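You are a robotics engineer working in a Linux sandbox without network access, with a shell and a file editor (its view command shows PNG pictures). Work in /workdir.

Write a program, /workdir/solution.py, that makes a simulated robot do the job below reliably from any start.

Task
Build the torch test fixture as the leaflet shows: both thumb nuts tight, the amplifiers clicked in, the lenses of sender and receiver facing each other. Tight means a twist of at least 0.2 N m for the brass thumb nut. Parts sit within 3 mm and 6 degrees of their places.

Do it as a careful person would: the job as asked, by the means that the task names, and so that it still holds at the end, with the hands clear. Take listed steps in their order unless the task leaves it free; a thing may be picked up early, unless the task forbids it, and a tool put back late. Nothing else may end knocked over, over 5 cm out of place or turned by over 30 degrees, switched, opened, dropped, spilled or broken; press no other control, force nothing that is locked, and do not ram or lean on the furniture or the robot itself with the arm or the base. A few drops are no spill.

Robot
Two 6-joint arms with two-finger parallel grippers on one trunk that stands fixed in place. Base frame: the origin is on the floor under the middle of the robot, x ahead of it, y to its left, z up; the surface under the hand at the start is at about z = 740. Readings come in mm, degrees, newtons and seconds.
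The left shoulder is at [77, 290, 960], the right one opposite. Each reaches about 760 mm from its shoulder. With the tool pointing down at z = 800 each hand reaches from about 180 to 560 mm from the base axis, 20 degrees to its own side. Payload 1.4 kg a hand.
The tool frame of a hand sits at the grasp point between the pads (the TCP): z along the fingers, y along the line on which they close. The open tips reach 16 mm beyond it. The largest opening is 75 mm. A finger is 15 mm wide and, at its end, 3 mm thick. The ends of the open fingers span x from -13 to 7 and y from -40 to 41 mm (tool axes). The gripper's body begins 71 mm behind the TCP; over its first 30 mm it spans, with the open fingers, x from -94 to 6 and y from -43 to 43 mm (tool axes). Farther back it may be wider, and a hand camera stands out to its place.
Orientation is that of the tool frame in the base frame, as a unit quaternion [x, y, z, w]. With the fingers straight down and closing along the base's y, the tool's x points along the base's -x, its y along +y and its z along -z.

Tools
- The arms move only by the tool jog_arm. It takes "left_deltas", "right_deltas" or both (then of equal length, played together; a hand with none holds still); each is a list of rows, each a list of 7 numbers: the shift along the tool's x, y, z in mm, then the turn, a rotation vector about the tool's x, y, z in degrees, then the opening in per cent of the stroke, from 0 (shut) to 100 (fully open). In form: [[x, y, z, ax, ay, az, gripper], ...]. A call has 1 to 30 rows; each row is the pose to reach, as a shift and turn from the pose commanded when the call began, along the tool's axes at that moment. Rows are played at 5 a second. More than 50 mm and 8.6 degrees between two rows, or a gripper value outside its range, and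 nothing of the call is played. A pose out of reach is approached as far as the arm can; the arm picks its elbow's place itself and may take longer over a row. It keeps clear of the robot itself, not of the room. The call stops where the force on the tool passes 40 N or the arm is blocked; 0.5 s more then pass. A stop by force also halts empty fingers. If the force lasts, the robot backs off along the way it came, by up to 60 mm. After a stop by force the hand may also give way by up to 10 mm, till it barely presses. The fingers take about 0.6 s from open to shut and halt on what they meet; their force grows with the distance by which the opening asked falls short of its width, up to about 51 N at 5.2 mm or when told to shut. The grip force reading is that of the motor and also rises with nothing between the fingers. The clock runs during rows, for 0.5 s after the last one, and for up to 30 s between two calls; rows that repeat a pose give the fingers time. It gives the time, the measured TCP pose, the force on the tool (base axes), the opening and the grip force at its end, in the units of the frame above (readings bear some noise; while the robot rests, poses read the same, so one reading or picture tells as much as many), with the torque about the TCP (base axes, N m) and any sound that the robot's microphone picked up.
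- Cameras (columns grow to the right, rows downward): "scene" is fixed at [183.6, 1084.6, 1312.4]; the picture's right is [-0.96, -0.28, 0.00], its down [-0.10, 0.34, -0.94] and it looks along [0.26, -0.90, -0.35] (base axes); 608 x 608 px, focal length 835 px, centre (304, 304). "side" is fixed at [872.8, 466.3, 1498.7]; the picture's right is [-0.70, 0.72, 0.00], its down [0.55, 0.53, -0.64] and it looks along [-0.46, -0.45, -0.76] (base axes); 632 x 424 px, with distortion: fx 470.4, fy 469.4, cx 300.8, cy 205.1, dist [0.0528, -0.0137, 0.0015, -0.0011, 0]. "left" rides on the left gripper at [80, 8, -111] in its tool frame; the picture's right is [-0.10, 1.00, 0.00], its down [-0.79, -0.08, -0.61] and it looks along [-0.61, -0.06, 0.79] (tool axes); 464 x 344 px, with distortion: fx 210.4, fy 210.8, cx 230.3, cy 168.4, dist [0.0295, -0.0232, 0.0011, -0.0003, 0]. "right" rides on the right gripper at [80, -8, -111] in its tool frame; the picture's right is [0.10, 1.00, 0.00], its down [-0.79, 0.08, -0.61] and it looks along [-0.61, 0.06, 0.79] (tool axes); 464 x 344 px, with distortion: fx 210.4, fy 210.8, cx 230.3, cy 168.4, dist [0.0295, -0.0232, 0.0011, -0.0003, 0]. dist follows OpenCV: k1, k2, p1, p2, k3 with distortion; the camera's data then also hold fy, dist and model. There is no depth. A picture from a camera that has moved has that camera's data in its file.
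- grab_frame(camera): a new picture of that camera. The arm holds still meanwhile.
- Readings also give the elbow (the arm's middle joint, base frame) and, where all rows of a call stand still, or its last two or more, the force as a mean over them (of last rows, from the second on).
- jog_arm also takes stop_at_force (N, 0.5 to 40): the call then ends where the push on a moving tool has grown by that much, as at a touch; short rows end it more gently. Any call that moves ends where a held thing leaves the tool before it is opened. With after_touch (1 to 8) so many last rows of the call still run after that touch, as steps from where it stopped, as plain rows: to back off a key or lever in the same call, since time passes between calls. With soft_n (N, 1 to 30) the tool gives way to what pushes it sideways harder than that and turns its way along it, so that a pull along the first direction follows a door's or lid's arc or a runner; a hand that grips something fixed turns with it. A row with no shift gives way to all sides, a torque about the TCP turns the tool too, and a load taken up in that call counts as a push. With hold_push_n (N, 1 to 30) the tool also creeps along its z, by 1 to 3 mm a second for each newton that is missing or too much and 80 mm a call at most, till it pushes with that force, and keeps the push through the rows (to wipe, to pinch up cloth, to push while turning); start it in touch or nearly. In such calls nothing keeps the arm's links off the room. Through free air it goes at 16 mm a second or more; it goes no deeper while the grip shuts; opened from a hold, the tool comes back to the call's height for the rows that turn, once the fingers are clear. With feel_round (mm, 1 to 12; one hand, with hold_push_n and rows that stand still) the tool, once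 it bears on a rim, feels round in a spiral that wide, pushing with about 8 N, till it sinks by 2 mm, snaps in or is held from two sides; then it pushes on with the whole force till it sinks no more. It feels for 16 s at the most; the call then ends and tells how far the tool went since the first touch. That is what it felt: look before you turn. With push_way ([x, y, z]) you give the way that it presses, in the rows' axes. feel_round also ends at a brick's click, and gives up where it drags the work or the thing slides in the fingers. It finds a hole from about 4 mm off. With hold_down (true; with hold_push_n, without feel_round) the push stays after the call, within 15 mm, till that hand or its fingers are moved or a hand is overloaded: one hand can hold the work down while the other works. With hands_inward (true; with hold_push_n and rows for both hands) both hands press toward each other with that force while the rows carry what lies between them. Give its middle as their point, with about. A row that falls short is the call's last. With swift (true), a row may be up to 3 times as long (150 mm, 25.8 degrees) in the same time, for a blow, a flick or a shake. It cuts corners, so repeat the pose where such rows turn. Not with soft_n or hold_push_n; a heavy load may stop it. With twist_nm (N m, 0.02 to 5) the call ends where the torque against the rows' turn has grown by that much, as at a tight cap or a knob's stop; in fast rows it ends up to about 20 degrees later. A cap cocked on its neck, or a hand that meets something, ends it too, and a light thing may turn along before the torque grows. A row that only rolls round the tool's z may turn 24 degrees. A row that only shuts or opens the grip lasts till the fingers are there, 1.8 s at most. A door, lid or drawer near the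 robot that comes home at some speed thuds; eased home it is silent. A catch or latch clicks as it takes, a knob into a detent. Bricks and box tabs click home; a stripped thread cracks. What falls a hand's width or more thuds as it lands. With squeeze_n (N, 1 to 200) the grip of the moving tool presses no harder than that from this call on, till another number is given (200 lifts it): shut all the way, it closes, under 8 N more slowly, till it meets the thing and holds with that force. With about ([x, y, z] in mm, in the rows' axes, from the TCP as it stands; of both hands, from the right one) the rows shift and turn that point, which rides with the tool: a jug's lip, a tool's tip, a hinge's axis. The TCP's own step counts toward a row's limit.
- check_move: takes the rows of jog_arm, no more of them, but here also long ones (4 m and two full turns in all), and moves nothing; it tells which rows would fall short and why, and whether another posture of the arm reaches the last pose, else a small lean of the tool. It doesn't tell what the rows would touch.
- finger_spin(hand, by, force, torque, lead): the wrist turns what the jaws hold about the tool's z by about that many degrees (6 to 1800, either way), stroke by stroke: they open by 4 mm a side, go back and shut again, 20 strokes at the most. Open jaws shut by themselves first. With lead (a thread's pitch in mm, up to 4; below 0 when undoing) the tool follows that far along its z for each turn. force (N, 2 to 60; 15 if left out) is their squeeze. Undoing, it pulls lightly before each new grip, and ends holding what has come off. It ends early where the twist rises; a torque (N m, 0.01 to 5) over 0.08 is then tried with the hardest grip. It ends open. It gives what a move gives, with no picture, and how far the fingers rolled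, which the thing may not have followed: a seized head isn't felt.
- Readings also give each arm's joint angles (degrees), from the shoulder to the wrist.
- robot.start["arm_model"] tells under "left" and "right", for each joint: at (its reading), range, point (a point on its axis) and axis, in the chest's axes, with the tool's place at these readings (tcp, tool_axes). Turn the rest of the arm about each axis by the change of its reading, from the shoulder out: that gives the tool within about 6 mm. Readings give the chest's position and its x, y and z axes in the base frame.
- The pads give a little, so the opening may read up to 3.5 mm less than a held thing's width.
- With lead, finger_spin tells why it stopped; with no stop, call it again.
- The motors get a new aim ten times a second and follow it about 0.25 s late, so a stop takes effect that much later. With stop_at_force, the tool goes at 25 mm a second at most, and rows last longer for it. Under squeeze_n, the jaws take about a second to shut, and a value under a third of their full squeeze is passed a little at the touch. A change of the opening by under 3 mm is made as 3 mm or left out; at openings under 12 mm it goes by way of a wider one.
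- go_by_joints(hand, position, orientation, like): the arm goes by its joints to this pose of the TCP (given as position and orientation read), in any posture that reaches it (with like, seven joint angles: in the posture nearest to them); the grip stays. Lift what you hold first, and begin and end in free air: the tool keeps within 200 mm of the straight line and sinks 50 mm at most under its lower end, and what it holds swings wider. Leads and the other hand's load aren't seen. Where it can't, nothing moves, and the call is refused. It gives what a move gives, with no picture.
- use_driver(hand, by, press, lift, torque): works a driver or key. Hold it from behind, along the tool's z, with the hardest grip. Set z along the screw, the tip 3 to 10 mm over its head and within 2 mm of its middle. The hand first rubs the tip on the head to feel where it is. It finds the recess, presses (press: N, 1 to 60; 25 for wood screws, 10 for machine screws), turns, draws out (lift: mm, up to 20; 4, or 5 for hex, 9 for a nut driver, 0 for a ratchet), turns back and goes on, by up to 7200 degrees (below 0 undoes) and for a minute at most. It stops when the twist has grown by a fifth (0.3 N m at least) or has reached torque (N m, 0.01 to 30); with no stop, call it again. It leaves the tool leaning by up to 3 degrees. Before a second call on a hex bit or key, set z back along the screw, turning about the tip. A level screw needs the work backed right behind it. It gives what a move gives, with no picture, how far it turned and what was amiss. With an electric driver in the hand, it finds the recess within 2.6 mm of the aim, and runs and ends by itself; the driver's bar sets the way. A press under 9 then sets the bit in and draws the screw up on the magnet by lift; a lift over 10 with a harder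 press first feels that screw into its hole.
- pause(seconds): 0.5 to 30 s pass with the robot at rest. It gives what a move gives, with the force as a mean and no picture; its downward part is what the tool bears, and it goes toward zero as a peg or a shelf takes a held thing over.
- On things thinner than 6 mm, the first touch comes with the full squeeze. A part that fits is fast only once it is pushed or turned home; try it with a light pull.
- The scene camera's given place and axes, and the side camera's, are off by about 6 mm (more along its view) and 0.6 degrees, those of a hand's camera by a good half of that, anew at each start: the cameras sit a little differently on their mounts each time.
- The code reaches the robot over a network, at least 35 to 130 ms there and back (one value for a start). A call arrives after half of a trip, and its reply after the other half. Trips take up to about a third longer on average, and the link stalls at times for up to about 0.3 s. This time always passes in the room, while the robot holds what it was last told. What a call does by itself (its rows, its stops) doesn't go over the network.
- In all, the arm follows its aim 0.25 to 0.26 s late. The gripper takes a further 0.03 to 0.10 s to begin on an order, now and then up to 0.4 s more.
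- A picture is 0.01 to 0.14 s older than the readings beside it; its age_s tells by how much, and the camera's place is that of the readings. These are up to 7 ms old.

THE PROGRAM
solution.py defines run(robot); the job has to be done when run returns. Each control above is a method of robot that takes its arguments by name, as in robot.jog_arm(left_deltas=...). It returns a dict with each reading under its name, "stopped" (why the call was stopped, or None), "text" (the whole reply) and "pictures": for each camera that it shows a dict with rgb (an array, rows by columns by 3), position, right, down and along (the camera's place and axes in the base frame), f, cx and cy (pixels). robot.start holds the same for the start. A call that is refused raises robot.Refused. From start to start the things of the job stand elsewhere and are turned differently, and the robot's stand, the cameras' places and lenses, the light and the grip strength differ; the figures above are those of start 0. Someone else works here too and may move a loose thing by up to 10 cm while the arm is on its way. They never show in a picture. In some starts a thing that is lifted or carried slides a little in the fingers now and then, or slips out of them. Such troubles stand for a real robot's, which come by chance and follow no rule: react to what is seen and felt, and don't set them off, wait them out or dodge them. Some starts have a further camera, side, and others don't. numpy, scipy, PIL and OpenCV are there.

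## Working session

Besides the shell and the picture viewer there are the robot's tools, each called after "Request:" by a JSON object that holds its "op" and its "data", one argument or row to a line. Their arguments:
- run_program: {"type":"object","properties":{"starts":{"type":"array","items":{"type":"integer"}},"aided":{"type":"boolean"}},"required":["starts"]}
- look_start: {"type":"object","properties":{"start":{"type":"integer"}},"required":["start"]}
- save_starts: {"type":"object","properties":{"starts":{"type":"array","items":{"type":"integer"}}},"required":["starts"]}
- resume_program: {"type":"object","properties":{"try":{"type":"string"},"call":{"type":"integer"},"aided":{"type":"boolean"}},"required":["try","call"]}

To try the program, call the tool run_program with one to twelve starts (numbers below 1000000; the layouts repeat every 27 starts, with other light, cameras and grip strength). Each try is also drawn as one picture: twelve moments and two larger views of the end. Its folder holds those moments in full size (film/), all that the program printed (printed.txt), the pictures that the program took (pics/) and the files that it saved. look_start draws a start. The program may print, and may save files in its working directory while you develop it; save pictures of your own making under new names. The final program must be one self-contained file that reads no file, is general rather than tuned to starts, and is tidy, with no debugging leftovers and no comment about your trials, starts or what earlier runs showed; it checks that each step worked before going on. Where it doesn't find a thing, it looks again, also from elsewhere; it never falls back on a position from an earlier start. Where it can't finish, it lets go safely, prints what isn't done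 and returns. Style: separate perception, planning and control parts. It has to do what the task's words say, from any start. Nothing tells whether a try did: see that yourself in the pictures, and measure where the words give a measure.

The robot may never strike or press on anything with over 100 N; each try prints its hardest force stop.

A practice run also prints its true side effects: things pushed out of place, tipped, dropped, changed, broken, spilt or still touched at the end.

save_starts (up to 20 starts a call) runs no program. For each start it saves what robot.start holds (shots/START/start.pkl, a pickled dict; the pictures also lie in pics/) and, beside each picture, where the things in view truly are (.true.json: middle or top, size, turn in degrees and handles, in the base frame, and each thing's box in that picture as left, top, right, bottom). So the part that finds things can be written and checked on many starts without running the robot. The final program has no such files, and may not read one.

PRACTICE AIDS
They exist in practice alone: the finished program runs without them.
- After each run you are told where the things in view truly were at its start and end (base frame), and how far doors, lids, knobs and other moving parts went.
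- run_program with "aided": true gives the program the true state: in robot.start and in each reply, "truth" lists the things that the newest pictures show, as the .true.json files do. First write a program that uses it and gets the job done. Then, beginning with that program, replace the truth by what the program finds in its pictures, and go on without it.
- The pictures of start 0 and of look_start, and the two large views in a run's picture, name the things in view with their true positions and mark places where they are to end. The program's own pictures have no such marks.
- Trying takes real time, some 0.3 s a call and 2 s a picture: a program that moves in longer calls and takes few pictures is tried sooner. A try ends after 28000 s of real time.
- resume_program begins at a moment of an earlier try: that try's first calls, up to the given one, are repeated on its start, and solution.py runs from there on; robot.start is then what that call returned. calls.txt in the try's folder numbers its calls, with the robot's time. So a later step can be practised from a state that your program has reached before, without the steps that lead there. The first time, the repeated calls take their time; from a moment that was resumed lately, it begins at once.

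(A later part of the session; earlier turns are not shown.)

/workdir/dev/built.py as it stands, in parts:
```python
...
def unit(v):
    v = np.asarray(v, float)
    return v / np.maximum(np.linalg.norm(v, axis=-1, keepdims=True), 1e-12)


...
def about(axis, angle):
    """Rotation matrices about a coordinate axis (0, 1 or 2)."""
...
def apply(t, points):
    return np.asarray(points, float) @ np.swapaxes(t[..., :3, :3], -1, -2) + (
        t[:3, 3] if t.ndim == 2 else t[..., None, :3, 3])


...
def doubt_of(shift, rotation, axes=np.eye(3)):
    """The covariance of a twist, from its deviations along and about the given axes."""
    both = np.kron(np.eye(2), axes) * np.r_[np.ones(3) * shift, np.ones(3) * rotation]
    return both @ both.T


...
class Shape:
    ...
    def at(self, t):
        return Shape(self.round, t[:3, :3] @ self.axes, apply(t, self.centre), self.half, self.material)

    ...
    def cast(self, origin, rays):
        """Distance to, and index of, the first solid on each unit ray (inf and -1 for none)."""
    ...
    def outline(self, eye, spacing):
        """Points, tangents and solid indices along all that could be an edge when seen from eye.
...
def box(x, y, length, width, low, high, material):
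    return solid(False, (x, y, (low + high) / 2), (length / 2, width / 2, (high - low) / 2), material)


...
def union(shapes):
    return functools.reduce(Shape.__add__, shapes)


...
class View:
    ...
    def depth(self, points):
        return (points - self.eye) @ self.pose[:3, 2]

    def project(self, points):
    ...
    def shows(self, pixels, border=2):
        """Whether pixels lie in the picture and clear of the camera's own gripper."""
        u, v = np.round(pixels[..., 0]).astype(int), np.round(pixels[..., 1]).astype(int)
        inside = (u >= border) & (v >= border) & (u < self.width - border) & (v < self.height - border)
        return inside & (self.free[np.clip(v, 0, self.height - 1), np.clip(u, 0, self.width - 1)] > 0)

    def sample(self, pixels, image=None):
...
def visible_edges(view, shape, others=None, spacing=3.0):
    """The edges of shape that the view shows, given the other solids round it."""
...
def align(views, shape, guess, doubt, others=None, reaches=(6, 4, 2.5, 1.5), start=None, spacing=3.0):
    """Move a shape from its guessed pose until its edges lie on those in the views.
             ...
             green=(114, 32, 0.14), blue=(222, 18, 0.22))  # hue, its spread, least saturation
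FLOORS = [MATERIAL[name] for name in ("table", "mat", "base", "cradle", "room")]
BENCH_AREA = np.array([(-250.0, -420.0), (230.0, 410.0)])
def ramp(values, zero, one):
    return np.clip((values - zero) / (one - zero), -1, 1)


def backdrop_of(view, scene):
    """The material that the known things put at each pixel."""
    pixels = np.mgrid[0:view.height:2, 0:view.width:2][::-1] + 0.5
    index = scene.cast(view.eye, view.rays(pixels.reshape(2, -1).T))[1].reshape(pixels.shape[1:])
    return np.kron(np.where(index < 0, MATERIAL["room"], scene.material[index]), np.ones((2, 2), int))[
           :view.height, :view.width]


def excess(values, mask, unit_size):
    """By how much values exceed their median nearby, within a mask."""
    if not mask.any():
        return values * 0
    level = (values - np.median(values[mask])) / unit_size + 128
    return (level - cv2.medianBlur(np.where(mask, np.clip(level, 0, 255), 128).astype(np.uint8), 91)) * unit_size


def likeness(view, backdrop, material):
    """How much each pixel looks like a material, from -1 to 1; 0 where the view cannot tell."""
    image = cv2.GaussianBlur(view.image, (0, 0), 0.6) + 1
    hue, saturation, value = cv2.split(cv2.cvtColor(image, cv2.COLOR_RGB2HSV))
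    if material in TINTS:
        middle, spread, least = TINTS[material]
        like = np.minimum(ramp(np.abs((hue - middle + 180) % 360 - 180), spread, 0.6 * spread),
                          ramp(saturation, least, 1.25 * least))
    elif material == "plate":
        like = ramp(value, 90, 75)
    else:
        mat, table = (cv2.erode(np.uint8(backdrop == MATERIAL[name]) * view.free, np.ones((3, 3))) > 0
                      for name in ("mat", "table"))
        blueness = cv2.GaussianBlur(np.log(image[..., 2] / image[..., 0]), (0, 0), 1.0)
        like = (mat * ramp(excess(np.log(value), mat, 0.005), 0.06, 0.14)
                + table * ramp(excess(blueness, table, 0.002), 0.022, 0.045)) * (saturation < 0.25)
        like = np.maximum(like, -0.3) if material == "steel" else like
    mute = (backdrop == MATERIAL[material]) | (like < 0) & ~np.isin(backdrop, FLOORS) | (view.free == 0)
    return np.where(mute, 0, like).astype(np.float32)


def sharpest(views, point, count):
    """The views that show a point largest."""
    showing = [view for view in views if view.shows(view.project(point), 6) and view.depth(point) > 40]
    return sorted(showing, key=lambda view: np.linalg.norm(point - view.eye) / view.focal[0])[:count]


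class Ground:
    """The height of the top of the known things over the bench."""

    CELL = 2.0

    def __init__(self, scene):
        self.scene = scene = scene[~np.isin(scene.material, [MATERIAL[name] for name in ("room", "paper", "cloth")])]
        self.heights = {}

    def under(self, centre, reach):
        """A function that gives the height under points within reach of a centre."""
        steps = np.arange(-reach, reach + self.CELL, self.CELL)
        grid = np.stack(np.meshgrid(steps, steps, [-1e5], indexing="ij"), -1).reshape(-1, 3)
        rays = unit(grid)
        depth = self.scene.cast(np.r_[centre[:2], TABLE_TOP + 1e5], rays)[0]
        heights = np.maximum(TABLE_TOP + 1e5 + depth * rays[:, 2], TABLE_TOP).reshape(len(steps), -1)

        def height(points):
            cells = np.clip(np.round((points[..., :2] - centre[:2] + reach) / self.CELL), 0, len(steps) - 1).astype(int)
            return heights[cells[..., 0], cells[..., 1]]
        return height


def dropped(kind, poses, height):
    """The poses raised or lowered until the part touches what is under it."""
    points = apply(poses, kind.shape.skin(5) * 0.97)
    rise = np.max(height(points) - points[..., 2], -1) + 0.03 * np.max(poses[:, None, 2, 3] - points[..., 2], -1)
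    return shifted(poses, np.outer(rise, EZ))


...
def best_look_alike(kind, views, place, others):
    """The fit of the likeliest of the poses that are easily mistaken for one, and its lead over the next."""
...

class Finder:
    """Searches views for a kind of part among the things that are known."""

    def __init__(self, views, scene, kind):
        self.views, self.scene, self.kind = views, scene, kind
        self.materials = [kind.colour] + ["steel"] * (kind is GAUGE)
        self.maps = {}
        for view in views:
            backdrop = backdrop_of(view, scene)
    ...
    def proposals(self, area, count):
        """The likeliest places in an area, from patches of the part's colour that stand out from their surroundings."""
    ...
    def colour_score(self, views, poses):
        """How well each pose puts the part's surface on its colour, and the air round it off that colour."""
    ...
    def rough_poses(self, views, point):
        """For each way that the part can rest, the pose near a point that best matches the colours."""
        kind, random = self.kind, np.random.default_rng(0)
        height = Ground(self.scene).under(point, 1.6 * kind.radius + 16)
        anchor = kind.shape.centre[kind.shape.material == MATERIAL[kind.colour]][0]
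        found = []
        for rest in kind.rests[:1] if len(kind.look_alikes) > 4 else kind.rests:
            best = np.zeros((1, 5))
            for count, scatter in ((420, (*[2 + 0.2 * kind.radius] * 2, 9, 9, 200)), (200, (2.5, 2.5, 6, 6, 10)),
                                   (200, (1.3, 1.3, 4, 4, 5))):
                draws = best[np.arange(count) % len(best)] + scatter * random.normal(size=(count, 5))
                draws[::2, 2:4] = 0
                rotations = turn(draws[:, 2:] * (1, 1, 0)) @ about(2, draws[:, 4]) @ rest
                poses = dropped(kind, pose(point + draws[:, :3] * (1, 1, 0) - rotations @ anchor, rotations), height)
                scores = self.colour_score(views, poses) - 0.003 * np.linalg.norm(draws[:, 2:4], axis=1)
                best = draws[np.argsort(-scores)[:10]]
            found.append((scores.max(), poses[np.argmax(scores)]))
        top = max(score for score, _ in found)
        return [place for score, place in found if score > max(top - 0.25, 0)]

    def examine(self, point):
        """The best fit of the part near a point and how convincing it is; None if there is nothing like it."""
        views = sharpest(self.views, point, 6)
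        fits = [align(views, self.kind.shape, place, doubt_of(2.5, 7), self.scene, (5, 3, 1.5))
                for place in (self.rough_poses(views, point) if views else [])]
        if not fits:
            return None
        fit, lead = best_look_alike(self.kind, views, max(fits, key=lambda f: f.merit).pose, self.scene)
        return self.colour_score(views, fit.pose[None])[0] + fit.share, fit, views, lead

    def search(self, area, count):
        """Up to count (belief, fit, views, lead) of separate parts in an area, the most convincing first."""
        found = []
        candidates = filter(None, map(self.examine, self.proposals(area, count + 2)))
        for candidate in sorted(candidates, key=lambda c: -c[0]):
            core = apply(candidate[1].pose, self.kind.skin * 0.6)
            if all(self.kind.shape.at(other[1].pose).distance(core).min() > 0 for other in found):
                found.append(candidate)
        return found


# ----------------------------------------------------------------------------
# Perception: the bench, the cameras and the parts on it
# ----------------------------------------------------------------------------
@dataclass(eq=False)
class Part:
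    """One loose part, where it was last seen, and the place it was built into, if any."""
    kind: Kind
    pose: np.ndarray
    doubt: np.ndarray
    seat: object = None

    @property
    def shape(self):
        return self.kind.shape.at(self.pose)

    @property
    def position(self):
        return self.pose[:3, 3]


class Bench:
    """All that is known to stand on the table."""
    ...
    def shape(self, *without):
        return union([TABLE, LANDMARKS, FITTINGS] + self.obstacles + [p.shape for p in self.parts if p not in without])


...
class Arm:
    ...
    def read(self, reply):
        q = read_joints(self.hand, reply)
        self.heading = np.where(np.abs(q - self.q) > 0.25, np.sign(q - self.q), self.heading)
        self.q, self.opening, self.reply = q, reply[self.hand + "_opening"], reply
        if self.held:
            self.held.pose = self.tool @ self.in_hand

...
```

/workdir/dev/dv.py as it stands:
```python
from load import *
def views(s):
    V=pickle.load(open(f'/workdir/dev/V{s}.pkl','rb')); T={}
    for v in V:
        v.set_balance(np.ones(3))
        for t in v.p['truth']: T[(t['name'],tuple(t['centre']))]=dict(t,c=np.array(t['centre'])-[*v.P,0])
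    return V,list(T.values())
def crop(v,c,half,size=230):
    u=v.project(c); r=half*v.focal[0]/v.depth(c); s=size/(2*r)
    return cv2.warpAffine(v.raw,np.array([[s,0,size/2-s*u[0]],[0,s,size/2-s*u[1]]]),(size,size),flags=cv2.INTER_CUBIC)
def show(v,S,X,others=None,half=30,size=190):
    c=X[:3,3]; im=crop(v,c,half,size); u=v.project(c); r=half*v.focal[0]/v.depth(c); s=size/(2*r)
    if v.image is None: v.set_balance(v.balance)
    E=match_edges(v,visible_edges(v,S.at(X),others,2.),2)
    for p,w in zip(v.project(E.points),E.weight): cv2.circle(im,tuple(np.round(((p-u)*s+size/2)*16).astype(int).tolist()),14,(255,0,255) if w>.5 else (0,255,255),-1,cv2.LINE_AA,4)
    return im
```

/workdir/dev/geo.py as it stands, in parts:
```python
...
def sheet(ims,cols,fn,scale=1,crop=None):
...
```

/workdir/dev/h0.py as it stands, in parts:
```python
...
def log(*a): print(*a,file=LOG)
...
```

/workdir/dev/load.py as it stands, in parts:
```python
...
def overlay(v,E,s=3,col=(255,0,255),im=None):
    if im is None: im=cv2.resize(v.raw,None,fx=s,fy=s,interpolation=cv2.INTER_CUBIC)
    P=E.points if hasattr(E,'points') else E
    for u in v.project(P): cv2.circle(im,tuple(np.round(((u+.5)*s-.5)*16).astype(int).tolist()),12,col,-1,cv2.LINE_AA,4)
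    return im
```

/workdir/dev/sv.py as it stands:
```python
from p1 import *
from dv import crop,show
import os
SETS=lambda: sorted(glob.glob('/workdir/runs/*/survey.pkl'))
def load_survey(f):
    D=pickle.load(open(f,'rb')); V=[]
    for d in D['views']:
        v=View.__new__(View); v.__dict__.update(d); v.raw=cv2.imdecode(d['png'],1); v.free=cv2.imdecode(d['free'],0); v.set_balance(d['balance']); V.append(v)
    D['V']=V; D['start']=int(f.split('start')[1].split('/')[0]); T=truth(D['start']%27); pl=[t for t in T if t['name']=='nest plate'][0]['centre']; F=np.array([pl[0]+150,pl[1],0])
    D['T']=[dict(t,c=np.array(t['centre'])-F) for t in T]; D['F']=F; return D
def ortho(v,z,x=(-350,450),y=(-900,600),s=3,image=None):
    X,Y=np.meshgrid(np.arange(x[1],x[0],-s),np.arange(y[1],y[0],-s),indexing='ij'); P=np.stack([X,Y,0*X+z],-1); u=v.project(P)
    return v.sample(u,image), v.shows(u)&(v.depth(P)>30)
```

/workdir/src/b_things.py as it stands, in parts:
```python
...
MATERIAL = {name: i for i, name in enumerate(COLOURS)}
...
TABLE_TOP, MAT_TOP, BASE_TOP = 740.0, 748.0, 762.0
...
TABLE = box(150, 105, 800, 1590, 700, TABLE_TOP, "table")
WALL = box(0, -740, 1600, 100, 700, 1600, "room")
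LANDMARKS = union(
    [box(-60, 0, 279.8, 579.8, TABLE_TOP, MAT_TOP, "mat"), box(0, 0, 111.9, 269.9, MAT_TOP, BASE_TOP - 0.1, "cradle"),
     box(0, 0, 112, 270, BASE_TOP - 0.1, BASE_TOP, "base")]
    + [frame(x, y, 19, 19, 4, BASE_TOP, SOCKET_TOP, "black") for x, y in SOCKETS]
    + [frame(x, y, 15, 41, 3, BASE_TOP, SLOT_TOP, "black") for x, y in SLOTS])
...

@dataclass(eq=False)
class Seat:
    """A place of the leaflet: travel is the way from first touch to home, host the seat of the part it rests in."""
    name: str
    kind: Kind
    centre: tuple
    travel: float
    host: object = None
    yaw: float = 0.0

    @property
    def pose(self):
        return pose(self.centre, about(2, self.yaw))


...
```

```bash
cd /workdir/dev; export OMP_NUM_THREADS=1; python3 - <<'E'
from sv import *
D=load_survey([f for f in SETS() if 'start36' in f][0]); V=D['V']; ims=[]
for v in V:
    print(v.camera,v.located,v.balance,np.sqrt(np.diag(v.doubt)).round(2)[:3],end=';')
for v in V[:6]:
    v.raw=np.clip(v.image,0,255).astype(np.uint8); ims.append(cv2.resize(overlay(v,visible_edges(v,LANDMARKS,TABLE,6),1),(312,232)))
for s in ('32','37'):
    D=load_survey([f for f in SETS() if 'start'+s in f][0]); V=D['V']; t=[t for t in D['T'] if 'holder' in t['name']][0]
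    for v in sharpest(V,t['c'],3):
        L=likeness(v,backdrop_of(v,Bench().shape()),'white'); a=np.clip(v.image,0,255).astype(np.uint8); ims+=[cv2.resize(a,(312,232)),cv2.resize(np.uint8(L*127+128),(312,232))]
sheet(ims,6,'0')
E
```

```text
left True [0.9 0.9 0.9] [0.4 1.3 1.2];left True [0.9 0.9 0.9] [0.6 0.9 1.1];left True [0.9 0.9 0.9] [1.1 1.4 1.1];left True [0.9 0.9 0.9] [1.1 1.6 1.1];left True [0.9 0.9 0.9] [0.5 1.1 0.8];left True [0.9 0.9 0.9] [0.8 0.9 0.4];right True [1.  1.  1.1] [0.4 0.2 0.3];right True [1.  1.  1.1] [0.5 0.6 0.8];right True [1.  1.  1.1] [0.8 0.5 0.8];right True [1.  1.  1.1] [0.7 0.3 0.6];right True [1.  1.  1.1] [0.5 0.4 0.6];right True [1.  1.  1.1] [0.4 0.6 0.4];side True [0.9 0.9 0.9] [1.6 1.4 1.7];scene True [1.2 1.1 1.1] [4.9 3.2 6.5];
```

View /workdir/v/0.png

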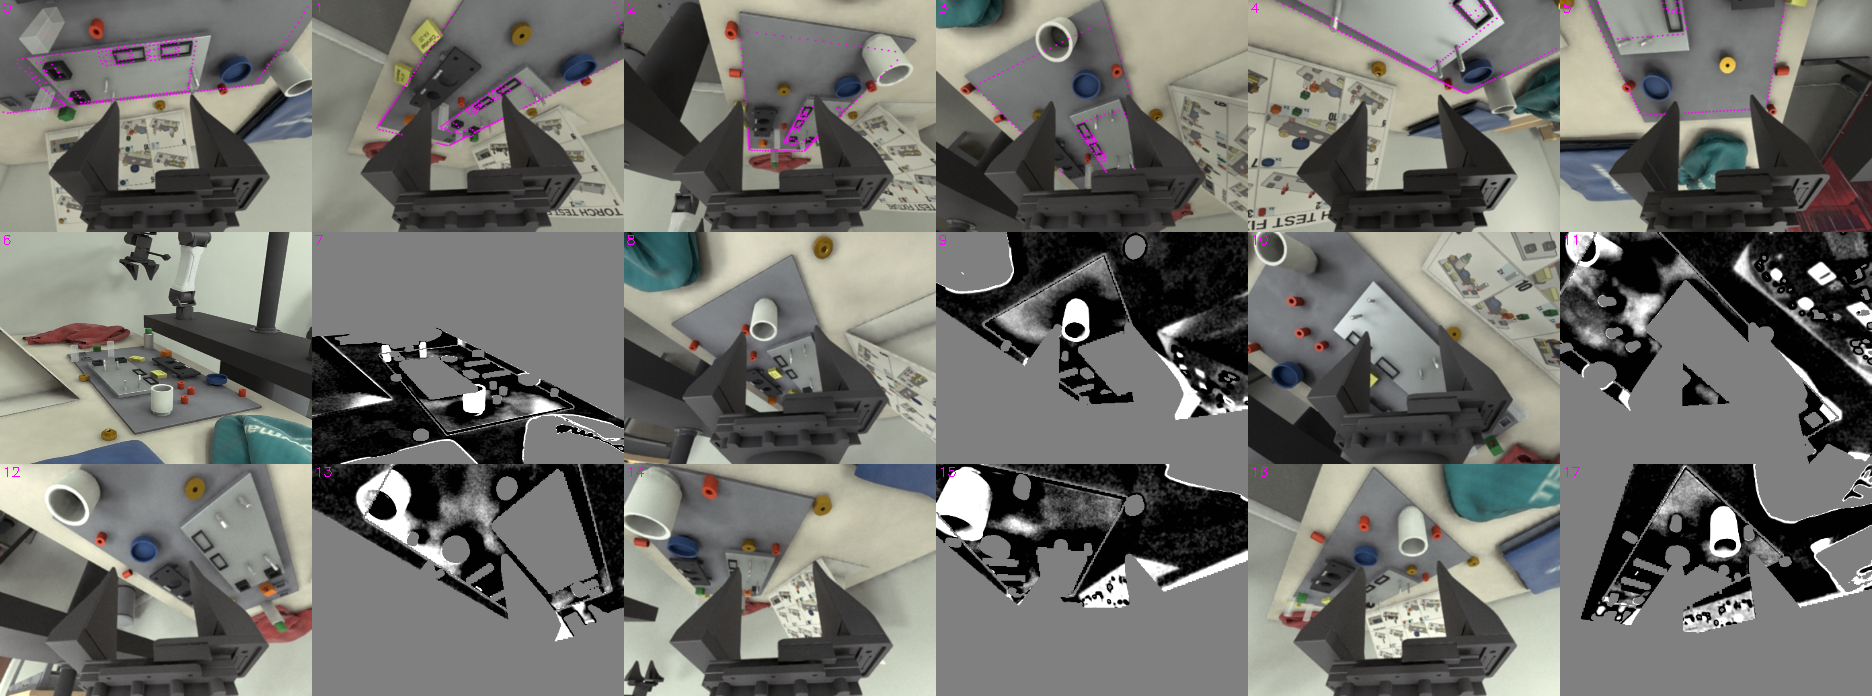

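```bash
cd /workdir && python3 - <<'E'
p='src/e_find.py'; s=open(p).read()
s=s.replace('''FLOORS =''','''PALLORS = dict(glass=(45, 0.06), steel=(91, 0.06), white=(121, 0.25))  # window in pixels, least brightness over the mat
FLOORS =''')
s=s.replace("def excess(values, mask, unit_size):","def excess(values, mask, window, unit_size):").replace("astype(np.uint8), 91)) * unit_size","astype(np.uint8), window)) * unit_size")
s=s.replace('''        like = (mat * ramp(excess(np.log(value), mat, 0.005), 0.06, 0.14)
                + table * ramp(excess(blueness, table, 0.002), 0.022, 0.045)) * (saturation < 0.25)
''','''        window, least = PALLORS[material]
        like = (mat * ramp(excess(np.log(value), mat, window, 0.005), least, least + 0.08)
                + table * ramp(excess(blueness, table, 121, 0.002), 0.022, 0.045)) * (saturation < 0.25) * (value > 90)
''')
s=s.replace('''    mute = (backdrop == MATERIAL[material]) | (like < 0) & ~np.isin(backdrop, FLOORS) | (view.free == 0)
''','''    alike = [MATERIAL[name] for name in (material, "paper") + ("cloth",) * (material in ("red", "blue"))]
    mute = np.isin(backdrop, alike) | (like < 0) & ~np.isin(backdrop, FLOORS) | (view.free == 0)
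''')
a=s.index("class Ground:"); b=s.index("def dropped(")
s=s[:a]+'''def ground_near(scene, centre, reach):
    """A function that gives the height of the known things under points within reach of a centre."""
    firm = scene[~np.isin(scene.material, [MATERIAL[name] for name in ("room", "paper", "cloth")])]
    steps = np.arange(-reach, reach + 2, 2.0)
    rays = unit(np.stack(np.meshgrid(steps, steps, [-1e5], indexing="ij"), -1).reshape(-1, 3))
    heights = TABLE_TOP + np.maximum(1e5 + firm.cast(np.r_[centre[:2], TABLE_TOP + 1e5], rays)[0] * rays[:, 2], 0)

    def height(points):
        cells = np.clip(np.round((points[..., :2] - centre[:2] + reach) / 2), 0, len(steps) - 1).astype(int)
        return heights[cells[..., 0] * len(steps) + cells[..., 1]]
    return height


'''+s[b:]
s=s.replace("Ground(self.scene).under(point, 1.6 * kind.radius + 16)","ground_near(self.scene, point, 1.6 * kind.radius + 16)")
s=s.replace("- 0.003 * np.linalg.norm(draws[:, 2:4], axis=1)","- 0.00017 * kind.radius * np.linalg.norm(draws[:, 2:4], axis=1)")
a=s.index("    def examine(")
s=s[:a]+'''    def examine(self, point):
        """The best sighting of the part near a point; None if there is nothing like it."""
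        views = sharpest(self.views, point, 6)
        fits = [align(views, self.kind.shape, place, doubt_of(3, 120 / self.kind.radius), self.scene, (6, 4, 2.5, 1.5))
                for place in (self.rough_poses(views, point) if views else [])]
        if not fits:
            return None
        fit, lead = best_look_alike(self.kind, views, max(fits, key=lambda f: f.merit).pose, self.scene)
        return Sighting(fit, views, self.colour_score(views, fit.pose[None])[0] + fit.share, lead)

    def search(self, area, count=4):
        """Sightings of the part in an area, the most convincing first."""
        sightings = []
        for point in self.proposals(area, count):
            sightings += filter(None, [self.examine(point)])
            if sightings and sightings[-1].belief > 1.25:
                break
        return sorted(sightings, key=lambda sighting: -sighting.belief)


def find_cloths(views):
    """Low blocks for the large coloured patches beyond the mat's ends."""
    xs, ys = np.arange(-245, 300, 10.0), np.arange(-595, 600, 10.0)
    grid = np.stack(np.meshgrid(xs, ys, [TABLE_TOP + 10], indexing="ij"), -1)[:, :, 0]
    votes = np.zeros(grid.shape[:2])
    for view in views:
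        pixels = view.project(grid)
        colour = view.sample(pixels)
        votes += np.where(colour.min(2) < 0.72 * colour.max(2), 1, -2) * view.shows(pixels) * (view.depth(grid) > 40)
    patches = cv2.morphologyEx(cv2.medianBlur(np.uint8(votes > 0), 5), cv2.MORPH_OPEN, np.ones((6, 6)))
    ends = np.diff(np.pad(patches[1::3].astype(int), ((0, 0), (1, 1))))
    return [box(xs[3 * row + 1], (ys[first] + ys[last - 1]) / 2, 30, ys[last - 1] - ys[first], TABLE_TOP, 770, "cloth")
            for (row, first), (_, last) in zip(np.argwhere(ends > 0), np.argwhere(ends < 0)) if last > first + 1]


def leaflet_pose(x, yaw, lean=LEAFLET_LEAN):
    return pose((x, 0, TABLE_TOP), about(2, yaw) @ about(1, lean))


def find_leaflet(views):
    """The leaflet behind the mat, as the leaning plane on which the views show the same print; None if there is none."""
    def agreement(place, step):
        across = np.arange(-330, 331, step)
        grid = apply(place, np.stack(np.meshgrid([0], across, np.arange(15, 200, step)), -1).reshape(-1, 3))
        details = []
        for view, grey in zip(views, greys):
            pixels = view.project(grid).reshape(len(across), -1, 2)
            facing = unit(view.eye - grid) @ place[:3, 0] < -0.3
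            shown = np.uint8(view.shows(pixels) & (facing & (view.depth(grid) > 60)).reshape(len(across), -1))
            patch = view.sample(pixels, grey)
            detail = np.clip(cv2.GaussianBlur(patch, (0, 0), 0.8) - cv2.GaussianBlur(patch, (0, 0), 2.5), -0.08, 0.08)
            details.append(detail * cv2.erode(shown, np.ones((5, 5))))
        columns = np.sum(np.sum(details, 0) ** 2 - np.sum(np.square(details), 0), 1) * step ** 2
        return across, columns

    greys = [cv2.GaussianBlur(np.log(view.image.mean(2) + 5), (0, 0), 1.2) for view in views]
    best = np.array([180.0, 0.0])
    for step, xs, yaws in ((8.0, range(-80, 81, 8), range(-20, 21, 4)), (4.0, range(-9, 10, 3), range(-3, 4))):
        best = max(best + list(itertools.product(xs, yaws)), key=lambda c: agreement(leaflet_pose(*c), step)[1].sum())
    across, columns = agreement(leaflet_pose(*best), 4.0)
    printed = np.convolve(np.minimum(columns, 0.3 * np.percentile(columns, 85)), np.ones(int(LEAFLET_WIDTH / 4) - 4), "same")
    middle = np.mean(across[printed > 0.97 * printed.max()])
    return box(4, middle, 12, LEAFLET_WIDTH + 30, 0, LEAFLET_HEIGHT, "paper").at(leaflet_pose(*best)), best, middle, columns.sum()
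'''
s=s.replace('''class Finder:''','''@dataclass
class Sighting:
    """A fit, the views it rests on, how convincing it is (1 is good), and its lead over poses that look alike."""
    fit: Fit
    views: list
    belief: float
    lead: float


class Finder:''')
open(p,'w').write(s)
p='src/b_things.py'; s=open(p).read()
s=s.replace('LANDMARKS = union(','LEAFLET_WIDTH, LEAFLET_HEIGHT, LEAFLET_LEAN = 325.0, 250.0, 30.0\nLANDMARKS = union(')
open(p,'w').write(s)
E
cd dev; export OMP_NUM_THREADS=1; python3 - <<'E'
from sv import *
import built
ims=[]
for f in SETS():
    D=load_survey(f); V=D['V']
    if D['start']==36: V=V[6:]
    t0=time.time(); o=''
    for lean in (20,25,35,30):
        built.leaflet_pose.__defaults__=(lean,); S,b,m,c=find_leaflet(V); o+=f' | {lean} {b} {m:.0f} {c:.0f}'
    C=find_cloths(V); print(D['start'],o,len(C),round(time.time()-t0))
    v=[v for v in V if v.camera=='scene'][0]; v.raw=np.clip(v.image,0,255).astype(np.uint8); P=np.concatenate([s.outline(v.eye,.006)[0] for s in [S]+C]); ims.append(overlay(v,P,1))
sheet(ims,4,'0',.72)
E
```

```text
27  | 20 [162. -14.] 36 9466 | 25 [156. -14.] 36 11332 | 35 [140. -14.] 44 11690 | 30 [151. -14.] 42 12819 21 8
29  | 20 [156.  -2.] -30 5422 | 25 [153.  -2.] -32 6717 | 35 [137.  -2.] -34 8491 | 30 [145.  -2.] -38 10220 22 8
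32  | 20 [143.   8.] -118 4926 | 25 [143.   7.] -114 5901 | 35 [129.   7.] -122 6345 | 30 [135.   7.] -118 6897 19 8
35  | 20 [177.  -1.] -8 4902 | 25 [172.   0.] -8 5864 | 35 [159.  -2.] -8 6280 | 30 [167.  -1.] -12 6524 19 8
36  | 20 [170.   6.] -96 2181 | 25 [164.   7.] -94 2506 | 35 [153.   5.] -92 2783 | 30 [159.   6.] -92 2939 19 4
37  | 20 [167. -10.] -84 6603 | 25 [164. -10.] -80 7897 | 35 [148. -10.] -78 9301 | 30 [156. -10.] -78 11319 19 7
40  | 20 [159.   9.] -90 5492 | 25 [153.  10.] -94 6255 | 35 [140.  10.] -94 6424 | 30 [145.  10.] -96 6777 21 7
42  | 20 [177.  -5.] 2 4711 | 25 [175.  -6.] 30 5424 | 35 [156.  -6.] 4 6154 | 30 [167.  -6.] 32 6398 19 8
```

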